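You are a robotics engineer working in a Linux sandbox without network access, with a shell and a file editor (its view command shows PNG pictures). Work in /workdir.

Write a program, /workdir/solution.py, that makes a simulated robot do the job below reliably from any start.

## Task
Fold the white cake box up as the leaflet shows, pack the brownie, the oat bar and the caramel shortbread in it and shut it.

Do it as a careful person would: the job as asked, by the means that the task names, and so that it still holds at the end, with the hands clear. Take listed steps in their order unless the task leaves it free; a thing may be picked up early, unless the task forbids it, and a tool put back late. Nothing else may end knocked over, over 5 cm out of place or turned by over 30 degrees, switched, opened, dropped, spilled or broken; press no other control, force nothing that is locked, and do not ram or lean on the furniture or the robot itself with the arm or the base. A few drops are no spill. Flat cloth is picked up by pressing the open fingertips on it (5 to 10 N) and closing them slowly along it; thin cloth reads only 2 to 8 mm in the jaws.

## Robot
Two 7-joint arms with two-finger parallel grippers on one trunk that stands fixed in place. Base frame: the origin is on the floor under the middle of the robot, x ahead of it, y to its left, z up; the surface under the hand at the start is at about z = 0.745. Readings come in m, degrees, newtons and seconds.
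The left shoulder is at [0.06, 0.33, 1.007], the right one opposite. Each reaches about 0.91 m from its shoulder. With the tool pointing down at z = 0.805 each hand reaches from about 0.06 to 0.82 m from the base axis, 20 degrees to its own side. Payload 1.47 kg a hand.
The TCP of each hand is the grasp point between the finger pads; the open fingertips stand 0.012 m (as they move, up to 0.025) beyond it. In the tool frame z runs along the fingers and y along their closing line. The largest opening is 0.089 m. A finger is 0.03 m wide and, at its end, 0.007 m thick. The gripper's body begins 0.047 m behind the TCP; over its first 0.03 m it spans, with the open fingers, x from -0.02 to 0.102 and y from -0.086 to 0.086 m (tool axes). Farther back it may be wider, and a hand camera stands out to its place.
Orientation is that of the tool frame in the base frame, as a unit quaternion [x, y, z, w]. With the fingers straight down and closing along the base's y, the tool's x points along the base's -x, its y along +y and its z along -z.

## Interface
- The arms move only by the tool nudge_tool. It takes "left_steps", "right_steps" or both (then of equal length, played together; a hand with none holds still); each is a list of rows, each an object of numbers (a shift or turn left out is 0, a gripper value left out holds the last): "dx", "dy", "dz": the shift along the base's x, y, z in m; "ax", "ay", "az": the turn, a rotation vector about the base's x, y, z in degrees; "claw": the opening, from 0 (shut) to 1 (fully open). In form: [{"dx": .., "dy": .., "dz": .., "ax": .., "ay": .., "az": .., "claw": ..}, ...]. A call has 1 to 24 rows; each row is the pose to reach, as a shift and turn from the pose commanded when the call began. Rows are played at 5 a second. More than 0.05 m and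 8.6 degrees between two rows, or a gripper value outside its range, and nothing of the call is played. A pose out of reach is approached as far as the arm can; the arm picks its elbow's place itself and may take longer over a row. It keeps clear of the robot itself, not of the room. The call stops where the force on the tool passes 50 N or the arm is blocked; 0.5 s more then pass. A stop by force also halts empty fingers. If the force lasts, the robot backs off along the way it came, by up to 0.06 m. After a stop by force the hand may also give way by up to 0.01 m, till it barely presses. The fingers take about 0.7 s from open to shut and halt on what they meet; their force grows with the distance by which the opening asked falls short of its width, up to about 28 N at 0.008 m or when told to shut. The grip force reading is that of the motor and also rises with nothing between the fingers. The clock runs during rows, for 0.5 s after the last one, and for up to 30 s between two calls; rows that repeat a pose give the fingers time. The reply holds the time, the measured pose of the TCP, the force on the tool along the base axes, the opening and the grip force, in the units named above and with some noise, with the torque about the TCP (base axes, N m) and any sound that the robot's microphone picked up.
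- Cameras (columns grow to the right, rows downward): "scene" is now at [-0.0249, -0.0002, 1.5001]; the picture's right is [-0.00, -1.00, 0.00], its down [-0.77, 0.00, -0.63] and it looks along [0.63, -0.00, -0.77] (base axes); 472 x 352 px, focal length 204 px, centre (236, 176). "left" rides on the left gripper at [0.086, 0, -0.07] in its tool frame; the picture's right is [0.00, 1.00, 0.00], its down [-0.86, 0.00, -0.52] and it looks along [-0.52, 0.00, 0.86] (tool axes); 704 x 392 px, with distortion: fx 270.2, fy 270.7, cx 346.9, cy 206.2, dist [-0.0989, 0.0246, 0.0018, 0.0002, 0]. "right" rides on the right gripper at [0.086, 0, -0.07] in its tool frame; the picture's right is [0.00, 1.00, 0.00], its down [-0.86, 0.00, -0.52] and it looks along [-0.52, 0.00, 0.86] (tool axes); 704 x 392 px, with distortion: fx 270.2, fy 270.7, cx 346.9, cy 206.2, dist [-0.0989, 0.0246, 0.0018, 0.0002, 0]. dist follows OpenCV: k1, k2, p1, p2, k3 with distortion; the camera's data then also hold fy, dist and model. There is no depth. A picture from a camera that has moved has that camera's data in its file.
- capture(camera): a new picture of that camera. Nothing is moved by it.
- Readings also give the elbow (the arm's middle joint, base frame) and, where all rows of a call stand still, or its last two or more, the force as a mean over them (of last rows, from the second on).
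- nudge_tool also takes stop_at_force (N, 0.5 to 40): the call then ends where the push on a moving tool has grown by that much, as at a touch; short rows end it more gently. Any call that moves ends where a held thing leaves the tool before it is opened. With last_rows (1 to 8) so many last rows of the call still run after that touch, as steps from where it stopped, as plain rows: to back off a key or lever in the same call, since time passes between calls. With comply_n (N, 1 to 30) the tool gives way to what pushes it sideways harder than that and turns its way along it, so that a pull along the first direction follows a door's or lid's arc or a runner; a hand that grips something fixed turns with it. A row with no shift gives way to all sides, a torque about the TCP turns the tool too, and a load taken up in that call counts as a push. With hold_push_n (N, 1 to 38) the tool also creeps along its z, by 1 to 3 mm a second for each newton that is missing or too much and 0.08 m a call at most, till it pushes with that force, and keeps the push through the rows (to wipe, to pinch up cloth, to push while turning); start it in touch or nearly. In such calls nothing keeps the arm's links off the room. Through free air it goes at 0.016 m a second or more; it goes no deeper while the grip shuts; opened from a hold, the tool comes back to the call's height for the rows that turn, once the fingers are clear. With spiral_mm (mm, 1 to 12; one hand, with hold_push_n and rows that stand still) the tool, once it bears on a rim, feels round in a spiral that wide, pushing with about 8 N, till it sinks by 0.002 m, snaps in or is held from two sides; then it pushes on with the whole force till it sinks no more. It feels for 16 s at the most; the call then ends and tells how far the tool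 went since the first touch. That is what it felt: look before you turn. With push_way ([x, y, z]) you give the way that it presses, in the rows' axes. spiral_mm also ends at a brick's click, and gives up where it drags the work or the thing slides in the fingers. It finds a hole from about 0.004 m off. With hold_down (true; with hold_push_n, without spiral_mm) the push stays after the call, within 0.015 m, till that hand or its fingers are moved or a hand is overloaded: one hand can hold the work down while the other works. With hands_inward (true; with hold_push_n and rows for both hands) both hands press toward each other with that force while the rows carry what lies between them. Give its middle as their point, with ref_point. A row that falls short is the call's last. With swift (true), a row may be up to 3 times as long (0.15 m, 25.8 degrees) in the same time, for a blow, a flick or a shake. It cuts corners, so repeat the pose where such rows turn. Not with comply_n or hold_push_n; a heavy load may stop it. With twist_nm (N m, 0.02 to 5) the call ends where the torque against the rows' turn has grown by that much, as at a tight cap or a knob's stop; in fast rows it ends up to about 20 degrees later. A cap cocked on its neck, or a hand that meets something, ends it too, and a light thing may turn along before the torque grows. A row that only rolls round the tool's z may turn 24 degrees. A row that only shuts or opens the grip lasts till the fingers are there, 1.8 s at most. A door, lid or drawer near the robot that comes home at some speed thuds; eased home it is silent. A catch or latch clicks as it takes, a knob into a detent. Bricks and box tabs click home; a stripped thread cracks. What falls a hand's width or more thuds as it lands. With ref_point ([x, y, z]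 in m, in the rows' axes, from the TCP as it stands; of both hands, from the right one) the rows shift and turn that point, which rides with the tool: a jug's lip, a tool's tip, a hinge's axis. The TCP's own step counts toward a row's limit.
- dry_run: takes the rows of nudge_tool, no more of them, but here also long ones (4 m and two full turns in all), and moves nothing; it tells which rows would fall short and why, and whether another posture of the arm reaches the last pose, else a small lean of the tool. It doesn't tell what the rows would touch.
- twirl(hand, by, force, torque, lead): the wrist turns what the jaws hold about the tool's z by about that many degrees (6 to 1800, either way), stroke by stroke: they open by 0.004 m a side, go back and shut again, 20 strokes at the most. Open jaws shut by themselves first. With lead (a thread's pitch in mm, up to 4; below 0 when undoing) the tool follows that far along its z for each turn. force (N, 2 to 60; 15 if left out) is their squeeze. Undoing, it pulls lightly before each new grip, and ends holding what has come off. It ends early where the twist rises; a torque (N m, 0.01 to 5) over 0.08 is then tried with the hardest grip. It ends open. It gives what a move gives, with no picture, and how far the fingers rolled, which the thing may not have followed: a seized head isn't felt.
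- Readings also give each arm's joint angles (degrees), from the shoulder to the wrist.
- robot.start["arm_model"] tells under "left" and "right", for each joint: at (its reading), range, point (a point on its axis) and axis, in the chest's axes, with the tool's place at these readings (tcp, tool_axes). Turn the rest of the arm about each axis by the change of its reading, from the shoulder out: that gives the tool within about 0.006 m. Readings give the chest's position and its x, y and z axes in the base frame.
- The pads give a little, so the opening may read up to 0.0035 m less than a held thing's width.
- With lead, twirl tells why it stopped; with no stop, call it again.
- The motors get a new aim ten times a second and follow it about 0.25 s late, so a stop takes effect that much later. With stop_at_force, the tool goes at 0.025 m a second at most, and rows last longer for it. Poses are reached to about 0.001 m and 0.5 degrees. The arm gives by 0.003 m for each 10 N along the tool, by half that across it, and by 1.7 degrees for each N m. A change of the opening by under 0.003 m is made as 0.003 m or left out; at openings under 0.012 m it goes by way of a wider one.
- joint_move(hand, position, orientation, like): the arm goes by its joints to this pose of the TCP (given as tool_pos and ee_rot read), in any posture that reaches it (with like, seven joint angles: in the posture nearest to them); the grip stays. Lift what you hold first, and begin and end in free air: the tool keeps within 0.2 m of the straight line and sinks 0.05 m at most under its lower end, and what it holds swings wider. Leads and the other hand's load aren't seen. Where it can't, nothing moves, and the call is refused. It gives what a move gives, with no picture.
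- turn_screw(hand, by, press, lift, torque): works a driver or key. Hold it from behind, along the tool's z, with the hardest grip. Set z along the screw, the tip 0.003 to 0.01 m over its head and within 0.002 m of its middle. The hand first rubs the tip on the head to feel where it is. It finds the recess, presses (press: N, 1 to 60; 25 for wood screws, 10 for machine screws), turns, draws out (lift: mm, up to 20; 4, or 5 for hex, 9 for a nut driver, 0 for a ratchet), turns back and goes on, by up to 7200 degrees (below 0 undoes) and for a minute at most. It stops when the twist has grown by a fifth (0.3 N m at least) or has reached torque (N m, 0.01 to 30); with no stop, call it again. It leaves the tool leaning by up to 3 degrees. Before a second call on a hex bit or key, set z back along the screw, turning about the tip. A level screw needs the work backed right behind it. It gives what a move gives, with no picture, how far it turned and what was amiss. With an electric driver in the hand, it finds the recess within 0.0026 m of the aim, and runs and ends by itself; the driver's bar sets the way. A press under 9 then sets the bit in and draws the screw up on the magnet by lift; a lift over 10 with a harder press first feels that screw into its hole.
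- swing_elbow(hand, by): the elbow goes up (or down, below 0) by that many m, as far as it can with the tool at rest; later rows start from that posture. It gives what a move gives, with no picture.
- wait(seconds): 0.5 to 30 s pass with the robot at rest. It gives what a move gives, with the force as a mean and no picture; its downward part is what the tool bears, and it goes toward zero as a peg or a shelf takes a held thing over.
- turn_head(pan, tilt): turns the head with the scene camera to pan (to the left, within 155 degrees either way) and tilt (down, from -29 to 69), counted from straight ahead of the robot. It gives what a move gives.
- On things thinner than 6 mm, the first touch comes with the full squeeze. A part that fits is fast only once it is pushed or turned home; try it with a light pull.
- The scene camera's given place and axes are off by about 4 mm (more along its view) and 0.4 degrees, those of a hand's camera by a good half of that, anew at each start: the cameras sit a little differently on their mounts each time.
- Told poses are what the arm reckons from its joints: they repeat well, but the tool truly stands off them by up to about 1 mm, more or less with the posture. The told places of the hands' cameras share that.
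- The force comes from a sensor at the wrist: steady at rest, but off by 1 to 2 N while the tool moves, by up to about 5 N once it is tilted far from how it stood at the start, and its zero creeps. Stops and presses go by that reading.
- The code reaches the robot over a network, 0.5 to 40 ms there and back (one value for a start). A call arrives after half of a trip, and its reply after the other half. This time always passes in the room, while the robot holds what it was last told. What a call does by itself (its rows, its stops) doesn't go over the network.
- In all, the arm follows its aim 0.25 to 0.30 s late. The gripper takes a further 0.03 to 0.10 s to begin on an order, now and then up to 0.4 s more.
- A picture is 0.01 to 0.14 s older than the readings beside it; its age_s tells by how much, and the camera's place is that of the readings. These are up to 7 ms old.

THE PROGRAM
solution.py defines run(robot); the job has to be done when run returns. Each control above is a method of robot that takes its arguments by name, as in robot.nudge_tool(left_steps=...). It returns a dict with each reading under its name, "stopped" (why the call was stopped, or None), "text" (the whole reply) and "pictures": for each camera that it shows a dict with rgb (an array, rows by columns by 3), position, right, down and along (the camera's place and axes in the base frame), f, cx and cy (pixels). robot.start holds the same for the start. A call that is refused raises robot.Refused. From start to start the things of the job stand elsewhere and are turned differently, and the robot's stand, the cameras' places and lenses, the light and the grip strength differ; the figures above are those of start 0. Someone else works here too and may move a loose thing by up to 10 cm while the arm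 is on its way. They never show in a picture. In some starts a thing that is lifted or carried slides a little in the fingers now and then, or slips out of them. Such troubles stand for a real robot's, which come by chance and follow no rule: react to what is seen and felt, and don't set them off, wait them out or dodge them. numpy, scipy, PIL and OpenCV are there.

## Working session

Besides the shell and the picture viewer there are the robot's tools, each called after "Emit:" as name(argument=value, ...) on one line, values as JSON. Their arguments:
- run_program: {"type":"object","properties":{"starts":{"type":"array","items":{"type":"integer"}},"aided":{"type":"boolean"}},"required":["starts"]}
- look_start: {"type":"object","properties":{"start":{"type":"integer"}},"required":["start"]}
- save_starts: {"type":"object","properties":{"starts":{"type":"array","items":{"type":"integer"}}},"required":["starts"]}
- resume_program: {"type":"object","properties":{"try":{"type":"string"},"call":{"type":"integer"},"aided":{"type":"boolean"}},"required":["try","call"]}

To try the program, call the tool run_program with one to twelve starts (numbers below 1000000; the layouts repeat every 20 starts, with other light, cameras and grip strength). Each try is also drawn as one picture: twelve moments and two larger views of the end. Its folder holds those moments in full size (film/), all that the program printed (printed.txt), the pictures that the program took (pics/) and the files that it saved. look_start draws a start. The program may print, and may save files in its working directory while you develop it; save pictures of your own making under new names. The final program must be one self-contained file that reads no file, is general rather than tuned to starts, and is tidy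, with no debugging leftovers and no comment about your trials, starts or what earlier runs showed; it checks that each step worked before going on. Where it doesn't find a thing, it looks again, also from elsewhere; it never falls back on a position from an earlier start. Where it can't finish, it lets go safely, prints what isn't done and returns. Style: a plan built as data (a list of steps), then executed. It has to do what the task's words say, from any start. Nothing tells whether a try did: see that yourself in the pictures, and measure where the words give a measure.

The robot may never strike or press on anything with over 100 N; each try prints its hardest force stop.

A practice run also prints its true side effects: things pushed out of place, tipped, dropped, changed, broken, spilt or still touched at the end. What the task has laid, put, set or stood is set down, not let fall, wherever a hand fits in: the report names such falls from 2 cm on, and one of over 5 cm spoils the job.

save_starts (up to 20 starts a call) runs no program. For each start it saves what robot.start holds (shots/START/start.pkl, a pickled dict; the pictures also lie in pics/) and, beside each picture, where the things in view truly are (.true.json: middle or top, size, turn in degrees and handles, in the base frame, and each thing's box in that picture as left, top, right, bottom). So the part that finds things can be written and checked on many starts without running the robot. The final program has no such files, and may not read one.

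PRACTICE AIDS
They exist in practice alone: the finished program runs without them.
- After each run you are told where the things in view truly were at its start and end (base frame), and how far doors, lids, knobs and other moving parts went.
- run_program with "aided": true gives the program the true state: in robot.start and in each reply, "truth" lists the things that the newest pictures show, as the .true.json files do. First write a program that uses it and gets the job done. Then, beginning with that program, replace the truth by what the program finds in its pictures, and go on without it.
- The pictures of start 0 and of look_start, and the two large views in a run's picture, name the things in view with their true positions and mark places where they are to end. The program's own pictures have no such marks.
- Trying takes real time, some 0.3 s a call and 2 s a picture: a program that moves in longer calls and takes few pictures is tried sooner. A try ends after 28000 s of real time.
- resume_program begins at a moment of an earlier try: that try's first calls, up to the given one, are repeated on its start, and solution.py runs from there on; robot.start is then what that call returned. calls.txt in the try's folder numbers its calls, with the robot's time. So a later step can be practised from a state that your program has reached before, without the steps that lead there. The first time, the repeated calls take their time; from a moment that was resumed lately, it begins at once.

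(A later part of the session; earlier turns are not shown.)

Emit:
resume_program(try="072_start104", call=179, aided=true)

```text
start 104: the program ran to its end; ended at 326 s after 29 calls; force stops 0; side effects: none; picture: runs/073_start104/film.png
truly, at the start (base frame, m): white cake box middle [0.561, 0.169, 0.746], turned 14.0 degrees; brownie middle [0.553, -0.327, 0.765], turned -3.0 degrees; white cake box inside top [0.56, 0.171, 0.748], turned 14.0 degrees; oat bar middle [0.565, -0.238, 0.764], turned -10.0 degrees; caramel shortbread middle [0.577, -0.149, 0.764], turned -5.0 degrees; serving slate middle [0.565, -0.238, 0.749], turned -7.0 degrees; white cake box left side middle [0.452, 0.142, 0.746], turned to 0.0 degrees (shut 90.0, open 0.0); white cake box left back ear middle [0.424, 0.255, 0.746], turned to 0.0 degrees (shut 90.0, open 0.0); white cake box left front ear middle [0.481, 0.028, 0.746], turned to -0.0 degrees (shut 90.0, open 0.0); white cake box back wall middle [0.533, 0.283, 0.746], turned to -0.0 degrees (shut 90.0, open 0.0); white cake box front wall middle [0.589, 0.055, 0.746], turned to -0.0 degrees (shut 90.0, open 0.0); white cake box left lid wing middle [0.406, 0.37, 0.746], turned to 0.0 degrees (shut 90.0, open 0.0); white cake box wall top middle [0.596, 0.027, 0.746], turned to -0.0 degrees (shut 90.0, open 0.0); white cake box inner wall middle [0.603, 0.0, 0.746], turned to 0.0 degrees (shut 90.0, open 0.0); white cake box lid middle [0.505, 0.392, 0.746], turned to 0.0 degrees (shut 90.0, open 0.0); white cake box right side middle [0.67, 0.196, 0.746], turned to 0.0 degrees (shut 90.0, open 0.0)
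truly, at the end (base frame, m): white cake box middle [0.482, 0.151, 0.747], turned 0.0 degrees; brownie middle [0.553, -0.327, 0.765], turned -3.0 degrees; white cake box inside top [0.482, 0.153, 0.748], turned 0.0 degrees; oat bar middle [0.565, -0.238, 0.764], turned -10.0 degrees; caramel shortbread middle [0.577, -0.149, 0.764], turned -5.0 degrees; white cake box inner wall middle [0.482, 0.028, 0.817], turned to 43.4 degrees (shut 90.0, open 0.0); white cake box wall top middle [0.482, 0.026, 0.789], turned to 5.2 degrees (shut 90.0, open 0.0); white cake box right front ear middle [0.542, 0.06, 0.775], turned to 83.9 degrees (shut 90.0, open 0.0); white cake box back wall middle [0.482, 0.269, 0.747], turned to -0.0 degrees (shut 90.0, open 0.0); white cake box front wall middle [0.482, 0.044, 0.767], turned to 51.2 degrees (shut 90.0, open 0.0); white cake box left back ear middle [0.375, 0.261, 0.771], turned to -41.2 degrees (shut 90.0, open 0.0); white cake box right back ear middle [0.588, 0.262, 0.77], turned to -37.4 degrees (shut 90.0, open 0.0); white cake box left front ear middle [0.423, 0.061, 0.774], turned to 85.2 degrees (shut 90.0, open 0.0); white cake box left side middle [0.394, 0.152, 0.772], turned to 85.9 degrees (shut 90.0, open 0.0); white cake box right side middle [0.571, 0.151, 0.772], turned to 84.8 degrees (shut 90.0, open 0.0); white cake box lid middle [0.482, 0.381, 0.746], turned to 0.0 degrees (shut 90.0, open 0.0)
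truly, parts that move: white cake box left side turns from 90 (shut) to 0 (open) degrees: 0 at the start, -0.5 to 161.8 on the way, 85.9 at the end; white cake box left back ear turns from 90 (shut) to 0 (open) degrees: 0 at the start, -78.9 to 0.1 on the way, -41.2 at the end; white cake box left front ear turns from 90 (shut) to 0 (open) degrees: -0 at the start, -78.9 to 157.9 on the way, 85.2 at the end; white cake box back wall turns from 90 (shut) to 0 (open) degrees: -0 at the start, -0 to 0.3 on the way, -0 at the end; white cake box front wall turns from 90 (shut) to 0 (open) degrees: -0 at the start, -0.1 to 91.3 on the way, 51.2 at the end; white cake box left lid wing turns from 90 (shut) to 0 (open) degrees: 0 at the start, 0 to 0.7 on the way, 0.6 at the end; white cake box wall top turns from 90 (shut) to 0 (open) degrees: -0 at the start, -0 to 16.5 on the way, 5.2 at the end; white cake box inner wall turns from 90 (shut) to 0 (open) degrees: 0 at the start, 0 to 79.7 on the way, 43.4 at the end
roll the front wall over the ears: stop
FAILED 7 roll the front wall over the ears
```

```bash
cd /workdir && ls && wc -l src/*
```

```text
cal.py
ck.py
cl.py
cl2.py
cl3.py
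cl4.py
cl5.py
cl6.py
cl7.py
cl8.py
dev
ds.py
errs.py
geo.py
jt.py
kin.py
lg.sh
mk.py
mock.py
pics
rect.py
runs
shots
show.py
solution.py
src
start0
sub.py
t1.py
t10.py
t11.py
t12.py
t2.py
t3.py
t4.py
t5.py
t6.py
t7.py
t8.py
t9.py
tools_sheet.py
top.py
view
vt.py
   55 src/a_head.py
   89 src/b_model.py
  217 src/c_vision.py
   75 src/d_table.py
   73 src/e_cakes.py
  192 src/f_arms.py
  118 src/g_job.py
  394 src/h_fold.py
  176 src/i_pack.py
   48 src/j_shut.py
   87 src/k_plan.py
 1524 total
```

```bash
cd /workdir && cat src/h_fold.py
```

```text
# ---------------------------------------------------------------- bringing the box to the work place

SIDE = {-1: "near", 1: "far"}
WIDE_LOOK = {"left": (Aim(np.array([470.0, 400.0, 1020.0]), down(90), 0.0), [-10, 0, 0, 110, 0, 70, 80]),
             "right": (Aim(np.array([470.0, -300.0, 1020.0]), down(-90), 0.0), [10, 0, 0, 110, 0, 70, 100])}
SLIDE_LEAN = {"left": turn("x", -10) * down(0), "right": turn("x", 10) * down(0)}
DRAG_PINS = {"left": Pin("left", (0, 0), turn("x", -10) * down(90), 8), "right": Pin("right", (0, 0), turn("x", 10) * down(-90), 8)}


def over_blank(job, z, pose=None):
    return {hand: job.at(point + UP * z, SLIDE_LEAN[hand], pose=pose) for hand, point in zip(HANDS, SLIDE_POINTS)}


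def together(stages):
    return {hand: [stage[hand] for stage in stages] for hand in HANDS}


def stand_back(job, ahead=0):
    for hand, (pose, posture) in WIDE_LOOK.items():
        job.go(hand, [shifted(job.aims[hand], UP * max(1020 - job.aims[hand].position[2], 0))])
        job.jump(hand, shifted(pose, (ahead, 0, 0)), posture)


def survey(job):
    """Find the blank from afar and from above, and map the table round it."""
    job.move({hand: [job.aims[hand]._replace(width=0.0)] for hand in HANDS})
    views = job.views("left", "right")
    for ahead in (0, 90, -70):
        stand_back(job, ahead)
        views += job.views(*CAMERAS)
        if job.find_blank(views):
            job.move(together([over_blank(job, 170)]))
            views += job.views("left", "right")
            if job.find_blank(views):
                break
        views = []
    else:
        raise Trouble("the blank is not found")
    job.table = Table(views, job.box)


def slide_blank(job):
    """Slide the flat blank under both hands' fingertips to where both arms reach all round it."""
    goal = job.table.best_place(FOLDING_PRINT)
    for _ in range(6):
        job.move(together([over_blank(job, 70)]))
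        job.look()
        if (np.abs(job.pose - goal) < (7, 10, 3)).all():
            job.work_place = goal
            return
        way = job.table.way(job.pose, goal + np.clip(0.6 * (goal - job.pose), (-14, -20, -7), (14, 20, 7)))
        job.move(together([over_blank(job, 70), over_blank(job, 12)]))
        job.move(together([over_blank(job, -2)]), 3)
        job.move(together([over_blank(job, -2, pose) for pose in [job.pose] * 3 + list(way)]), 10, hold_push_n=11, push_way=[0, 0, -1])
        job.move(together([over_blank(job, z, way[-1]) for z in (1, 4, 8, 70)]))
        for hand in HANDS:
            job.settle(hand)
        job.box.update(zip(POSE, job.pose + 0.75 * (way[-1] - job.pose)))
    raise Trouble("the blank does not slide to the work place")


def astray(job):
    return (job.work_place - job.pose) * (1, 1, 0)


def drag_box(job):
    """Drag the half-made box by its floor to the work place."""
    for tolerance in (15, 15, 25, 35):
        if np.linalg.norm(astray(job)) < tolerance:
            return
        pin = DRAG_PINS["left" if job.box["y"] > 250 else "right"]
        job.pin(pin)
        job.go(pin.hand, [shifted(job.aims[pin.hand], astray(job))], 8)
        job.box.update(zip(POSE, job.pose + 0.8 * astray(job)))
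        job.unpin()
        job.look()
    raise Trouble("the box does not slide to the work place")


def slide_tray(job):
    """Bring the tray to where its lid can be worked."""
    job.work_place = job.table.best_place(CLOSING_PRINT)
    drag_box(job)


# ---------------------------------------------------------------- folding

SIDE_PINS = {1: Pin("right", (0, -15), turn("x", 20) * down(-90), 26), -1: Pin("left", (0, 15), turn("x", -28) * down(90), 26)}
FRONT_PIN = Pin("left", (0, 60), turn("x", -20) * down(90), 24)
BACK_PIN = Pin("right", (38, -52), turn("y", 6) * turn("x", 11) * down(-90), 15)
LID_PIN = Pin("right", (0, 25), turn("x", 28) * down(0), 29)
RAISED = {"front wall": 43, "wall top": 3, "inner wall": 29}


def polar(angle, along, across=0.0):
    return along * cs(angle) + across * cs(angle - 90)


class Stroke:
    """Moves of a shut hand's narrow face in the upright plane across a crease: outward from it, and up."""

    FACE = (-15, 0, 0)

    def __init__(self, job, hand, crease, way):
        self.job, self.hand, self.crease = job, hand, np.r_[crease, 0]
        self.axes = np.array([np.r_[cs(way), 0], UP])
        self.rotation = turn("z", way) * turn("y", 1.5) * down(0)

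    def at(self, point):
        return self.job.at(self.crease + point @ self.axes, self.rotation, 0, self.FACE)

    def go(self, points, step=35.0, **options):
        self.job.go(self.hand, [self.at(point) for point in points], step, **options)

    def where(self):
        return self.axes @ (self.job.tip(self.hand, self.FACE) - self.crease)

    def felt(self):
        return self.axes @ self.job.force(self.hand)

    def braced(self, points, force, step):
        """Go through points while the hand that holds down leans outward by this much more."""
        job, holder = self.job, self.job.pinned.hand
        lean = give(holder, job.aims[holder], turn("z", job.box["yaw"]).apply(self.axes[0] * force))
        job.move({self.hand: [self.at(point) for point in points], holder: [shifted(job.aims[holder], lean)] * len(points)}, step)

    def lift(self, flap, length, force, angle):
        """Press on a flat flap's edge and take it up by friction. Gives the edge's distance, or None if it is up and free."""
        for _ in range(3):
            self.go([(length + 6, 70), (length + 6, 20)])
            if self.job.go(self.hand, [self.at((length + 6, 5))], 5, stop_at_force=8):
                raise Trouble(f"something lies beside the {flap}")
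            self.go([(length + 6, -2.5), (length - 2, -3)], 2)
            floor, loaded = self.where()[1], np.array([length - 2 - force / 3, -4])
            self.braced([loaded], force / 2, 1.5)
            for _ in range(4):
                push, bearing = self.felt()
                if abs(force - push) < force / 12 and 1 < bearing < 5:
                    break
                loaded += np.clip((push - force) / 1.6, -5, 5), np.clip((bearing - 3) / 2.5, -2, 2)
                self.go([loaded], 1)
            reach = self.where()[0]
            slack = loaded - (reach, floor - 1.5)
            self.go([polar(a, reach) + (0, floor) + slack * (1 + min(a, 20) / 150, 1) for a in np.linspace(0, angle, 13)], 20)
            if np.linalg.norm(self.felt()) > 3:
                return reach
            self.drop(length, force)
            self.go([(length + 6, 70)])
            self.job.look({flap: angle / 4})
            if self.job.box[flap] > 8:
                return None
        raise Trouble(f"the {flap} slips off the fingers")

    def drop(self, length, force):
        self.braced([(length + 5, self.where()[1] - 6)], -force / 2, 5)


def fold_side(job, side):
    """Lift a side, push it upright and work its crease until it stays there."""
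    pin, flap = SIDE_PINS[side], SIDE[side] + " side"
    hand = "left" if side > 0 else "right"
    stroke = Stroke(job, hand, (side * 86.5, pin.point[1]), 90 - side * 90)
    job.unpin()
    job.travel(hand, job.at((side * 60, side * 170, 120), stroke.rotation), stroke.at((57, 100)))
    job.pin(pin, (side * 3, 0))
    rise = [(polar(a, 51.5, 1.5)[0] - 4, min(39.5, 51.5 * cs(a)[1] - 6.2)) for a in range(14, 91, 10)]
    if job.box[flap] < 8 and stroke.lift(flap, 51.5, 14.5, 34):
        stroke.drop(51.5, 14.5)
    stroke.crease[1] = side * 20
    stroke.go([(57.5, 20), (57.5, 2)], 10)
    stroke.go([(47.2, 2)] + rise[:3], 4)
    stroke.rotation = turn("x", -side * 10) * stroke.rotation
    stroke.go(rise[3:], 6.5)

    def on(angle):
        return polar(angle, 40, 1.5) + (0, 1.5)

    deepest = on(159) - (0, 5)
    for _ in range(3):
        stroke.go([on(a) for a in range(80, 141, 12)] + [(on(140) + deepest) / 2, deepest], 10)
        for _ in range(3):
            missing = on(159) - stroke.where()
            if missing[1] > -1:
                break
            deepest = deepest + missing * (1, 1.1)
            stroke.go([deepest], 2)
        stroke.go([on(a) for a in range(140, 60, -12)], 15)
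    stroke.go([(20, 100)])


def span(start, end, step=8):
    return np.linspace(start, end, int(abs(end - start) / step) + 2)[1:]


def fold_ear(job, side, end):
    """Grip an ear from above and turn it far in, a few times, so that it stays square."""
    hand, pin, cycles = ("left", BACK_PIN, 4) if end > 0 else ("right", FRONT_PIN, 3)
    upright, flap = np.array([side * 0.035, 0, 1]), np.array([0.0, end, 0.0])
    rest = job.box[SIDE[side] + (" back ear" if end > 0 else " front ear")]
    first, wide = (rest, 40) if rest > 30 else (max(rest, -25), 80)

    def at(angle, width=0.0, above=0.0):
        twist = turn(unit(upright) * side * end, angle)
        point = np.array([side * 86.5, end * 88.2, 1.5]) + upright * (33 + above) + twist.apply(flap * 46)
        return job.at(point, twist * aim(-upright, -side * flap), width)

    if job.pinned is not pin:
        job.unpin()
        job.travel(hand, job.at((-60, end * 170, 120), down(0)))
    job.pin(pin, (0, end * 3))
    job.travel(hand, at(first, wide, 70))
    job.go(hand, [at(first, wide * share) for share in (1, 0.75, 0.5, 0.25, 0.05, 0, 0)], 15)
    for start in [first] + [86] * (cycles - 1):
        job.go(hand, [at(a) for a in (*span(start, 160), *span(160, 86))])
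    job.go(hand, [at(86, 10), at(86, 20), at(86, 24), at(86, 24, 75)])


def raise_front_wall(job):
    """Curl the inner wall up, grip it and swing the front wall upright with it, leaning toward the robot where the arm is short."""
    lean = np.interp(stretch("right", job.at((0, -76, 83), turn("x", -26) * down(0))), (620, 700), (0, 26))

    def holding(wall, pitch, width=0.0, out=26.0, aside=0.0):
        reach, z = polar(wall, 51.2) + polar(wall + 8, 6.6) + polar(pitch, out, aside)
        return job.at((0, -91.5 - reach, 1.5 + z), turn("x", 90 - pitch) * turn("y", -lean) * down(0), width)

    def slope():
        return sum(job.box[name] for name in RAISED)

    curl = Stroke(job, "right", (0, -146), -90)
    job.pin(FRONT_PIN, (0, -3))
    if slope() < 18:
        job.travel("right", curl.at((60, 110)))
        job.unwind()
        job.look()
        if curl.lift("inner wall", 54, 13, 60):
            curl.drop(54, 13)
        curl.go([(60, 110)])
        job.look({"inner wall": 26})
        if slope() < 18:
            raise Trouble("the inner wall does not stay up")
    wall, pitch = job.box["front wall"], max(slope(), 58)
    aside = 0.45 * (pitch - slope())
    job.travel("right", holding(wall, pitch, 46, 120, aside))
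    job.go("right", [holding(wall, pitch, 46 * share, 26 + 6 * share, aside * share) for share in (1, 0.8, 0.6, 0.4, 0.2, 0, 0, 0)], 15)
    if not 1.5 < job.measured("right").width < 6:
        raise Trouble("the jaws do not hold the inner wall")
    job.go("right", [holding(a, np.interp(a, (0, 45, 95), (66, 110, 116))) for a in (*span(wall, 95, 6), *span(95, 44))])
    job.go("right", [holding(44, 82, width) for width in (0, 10, 20, 30)] + [holding(44, 82, 30, 85)], 20)
    job.travel("right", curl.at((0, 130)))


def roll_front_wall(job):
    """Roll the inner wall over the ears between the open jaws, pinch it to the wall and press its tabs home."""
    def jaws(inner, outer, z):
        return job.at((35, -91.5 - (inner + outer) / 2, z), down(0), outer - inner)

    def on_inner_wall(wall, bend):
        reach, z = polar(wall, 51.2) + polar(wall + 10, 6.6) + polar(wall + bend, 35, 1.5) + (0, 1.5)
        return jaws(reach + 7, reach + 67, z)

    def tucking(angle):
        return jaws(-2 - angle / 15 - 36 * cs(angle)[0], np.interp(angle, (10, 30), (12, 1.5)), 60 - angle / 15 - 36 * cs(angle)[1])

    def pinching(width):
        return job.at((38, -88.5, 13), turn("y", 12) * down(0), width)

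    if job.box["front wall"] < 25:
        raise_front_wall(job)
        job.look(RAISED)
    job.pin(FRONT_PIN, (0, -2))
    reach, z = sum(map(polar, np.cumsum([job.box[name] for name in RAISED]), (51.2, 6.6, 51))) + (24, -16)
    job.travel("right", jaws(reach, reach + 60, 125))
    job.go("right", [jaws(reach, reach + 60, max(z, 62))], 15)
    job.go("right", [on_inner_wall(wall, 50) for wall in range(50, 91, 10)]
           + [on_inner_wall(90, 65), on_inner_wall(90, 75), jaws(-36, 16, 61)], 6)
    if job.go("right", [tucking(a) for a in range(10, 91, 10)], 2, stop_at_force=22):
        raise Trouble("the inner wall jams")
    job.go("right", [jaws(-8.1, 1.5, 18)._replace(width=0)] * 3)
    for _ in range(3):
        opening = max(job.measured("right").width + 3, 16)
        job.go("right", [job.at((35, -88.5, 19), down(0), opening), pinching(opening)], 2)
        job.grip("right", 0, 0, 0)
        if 7 < job.measured("right").width < 11.5:
            break
    else:
        raise Trouble("the jaws do not hold the rolled wall")
    job.box["y"] += job.tip("right")[1] + 88.7
    job.go("right", [pinching(16)._replace(width=0)], 2)
    job.unpin()
    presser = turn("y", -15) * turn("x", -20) * down(90)
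    job.go("left", [job.at((-55, 0, 90), presser), job.at((-55, -82, 80), presser)], 20)
    job.go("left", [job.at((-55, -82, 60), presser)], 3)
    job.clicks = 0
    for force in (15, 25, 35):
        job.press("left", -UP * force)
    for width in (3, 6, 8, 0, 3, 6, 8, 10):
        if job.clicks < 2:
            job.grip("right", width, width, width)
    job.ease_off("left", 40)
    job.go("left", [job.at((-50, 90, 110), presser)])
    job.grip("right", 12, 16, 20, 30, 40)
    job.go("right", [shifted(job.aims["right"], UP * 100)], 20)
    if job.clicks < 2:
        raise Trouble("the tabs have not clicked home")


def lid_frame(wall, lid):
    """For these angles of back wall and lid: the lid's crease, the way along the lid, and its inner normal."""
    return np.r_[0, polar(wall, 51) + (91.6, 1.5)], np.r_[0, cs(wall + lid)], np.r_[0, cs(wall + lid + 90)]


def on_tuck(job, wall, lid, tuck, width=0.0, out=22.0, pull=0.0):
    crease, along, normal = lid_frame(wall, lid)
    flap = cs(tuck) @ np.array([along, normal])
    return job.at(crease + along * (174 + pull) + flap * out, aim(-flap, np.array([1, 0, 0])), width)


def lift_lid(job):
    """Lift the lid by its end until it stays high enough to be gripped."""
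    stroke = Stroke(job, "left", (0, 142.6), 90)
    job.travel("left", stroke.at((223.5, 120)))
    job.pin(LID_PIN, (0, 1))
    reach = job.box["lid"] < 8 and stroke.lift("lid", 218.5, 9, 22)
    if reach:
        stroke.go([polar(a, reach - depth) for a, depth in ((26, 5), (30, 4), (34, 3), (38, 2), (42, 1))], 10)
        stroke.go([polar(a, reach + 3) - (0, 6) for a in (36, 28, 20)] + [(reach + 15, 60), (reach + 15, 130)], 25)


def raise_back_wall(job):
    """Take the lid by its tuck and swing the back wall upright with it, twice."""
    job.pin(LID_PIN, (0, -2))
    wall, lid = job.box["back wall"], job.box["lid"]
    tuck = max(0, 30 - wall - lid)
    job.travel("left", on_tuck(job, wall, lid, tuck, 60, 80))
    job.go("left", [on_tuck(job, wall, lid, tuck, width) for width in (60, 45, 30, 15, 3, 0, 0)], 20)
    for angles in ((*span(wall, 20, 5), *span(20, 99, 10), *span(99, 32, 10)), (*span(32, 99, 10), *span(99, 32, 10))):
        job.go("left", [on_tuck(job, a, 12, max(0, tuck - a), pull=3) for a in angles])
    job.go("left", [on_tuck(job, 32, 12, 0, width) for width in (10, 20, 40, 60)] + [on_tuck(job, 32, 12, 0, 60, 80)])


def fold_wing(job, side):
    """Twist a wing over, then pinch it flat on the lid so that it stays square."""
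    job.pin(LID_PIN, (side * 3.5, 0))
    crease, along, normal = lid_frame(job.box["back wall"], job.box["lid"])
    flap, wing = np.array([side, 0.0, 0.0]), SIDE[side] + " wing"
    rest = job.box[wing]

    def tool(tilt):
        return aim(-cs(tilt) @ np.array([along, flap]), flap)

    def gripping(angle, width=0.0, tilt=14, out=36, up=134):
        twist = turn(np.cross(flap, normal), angle)
        return job.at(crease + along * up + flap * 81.7 + twist.apply(flap * out), twist * tool(tilt), width)

    def jaws(out, front, back):
        point = crease + along * 141 + flap * out + normal * (front + back) / 2
        return job.at(point, tool(np.interp(out, (65, 112), (22, 8))), front - back, Stroke.FACE)

    def pressing(angle):
        out, front = polar(angle, np.interp(angle, (100, 140), (32, 36)), 1.5)
        return jaws(81.7 + out, front - np.interp(angle, (90, 170), (2, 0)), -1.5 - np.interp(angle, (105, 128), (12, 0)))

    rolls = [turn(along, angle) * aim(-along, np.array([1.0, 0, 0])) for angle in range(0, -91 + side * 90, -60)]
    job.travel("left", job.at(crease + along * 255 + (60, 0, 0), rolls[0], 60))
    job.go("left", [job.at(crease + along * 255 + roll.apply([120, 0, 0]) * (1, 0, 0), roll, 60) for roll in rolls])
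    if rest < 50:
        job.go("left", [gripping(rest, 60, 0, 40, 200)] + [gripping(rest, width) for width in (60, 45, 30, 15, 3, 0, 0)], 20)
        job.go("left", [gripping(a) for a in (*span(rest, 126), *span(126, 63))] + [gripping(63, w) for w in (10, 20, 30)]
               + [gripping(63, 30, 10, 45, 180), gripping(0, 44, 5, 50, 180)])
        job.look({wing: 61, "back wall": job.box["back wall"], "lid": job.box["lid"]})
        crease, along, normal = lid_frame(job.box["back wall"], job.box["lid"])
    job.go("left", [jaws(114, 26, -14)], 20)
    job.go("left", [pressing(a) for a in range(70, 131, 10)], 6)
    job.go("left", [pressing(a) for a in range(140, 171, 10)] + [jaws(46, 1.5, 1.5)] * 3, 3)
    pinched = job.measured("left").width < 10
    job.go("left", [pressing(a) for a in range(160, 69, -10)], 8)
    job.go("left", [jaws(114, 26, -14), job.at(crease + along * 190 + flap * 120, tool(0), 43),
                    job.at(crease + along * 255 + flap * 100, tool(0), 43)])
    if not pinched:
        raise Trouble(f"the {wing} is not pinched flat")


def fold_tuck(job):
    """Twist the tuck over."""
    job.pin(LID_PIN)
    wall, lid, rest = (job.box[name] for name in ("back wall", "lid", "tuck"))
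    job.travel("left", on_tuck(job, wall, lid, rest, 60, 96))
    job.go("left", [on_tuck(job, wall, lid, rest, width, 24) for width in (60, 45, 30, 15, 3, 0, 0)], 20)
    job.go("left", [on_tuck(job, wall, lid, a, 0, 24, 1) for a in (*span(rest, 106, 6), *span(106, 50, 6))])
    job.go("left", [on_tuck(job, wall, lid, 50, width, 24) for width in (10, 20, 40)] + [on_tuck(job, wall, lid, 50, 40, 90)])
    job.travel("left", job.at((0, 330, 250), turn("x", -30) * down(0)))
    job.unpin()
```

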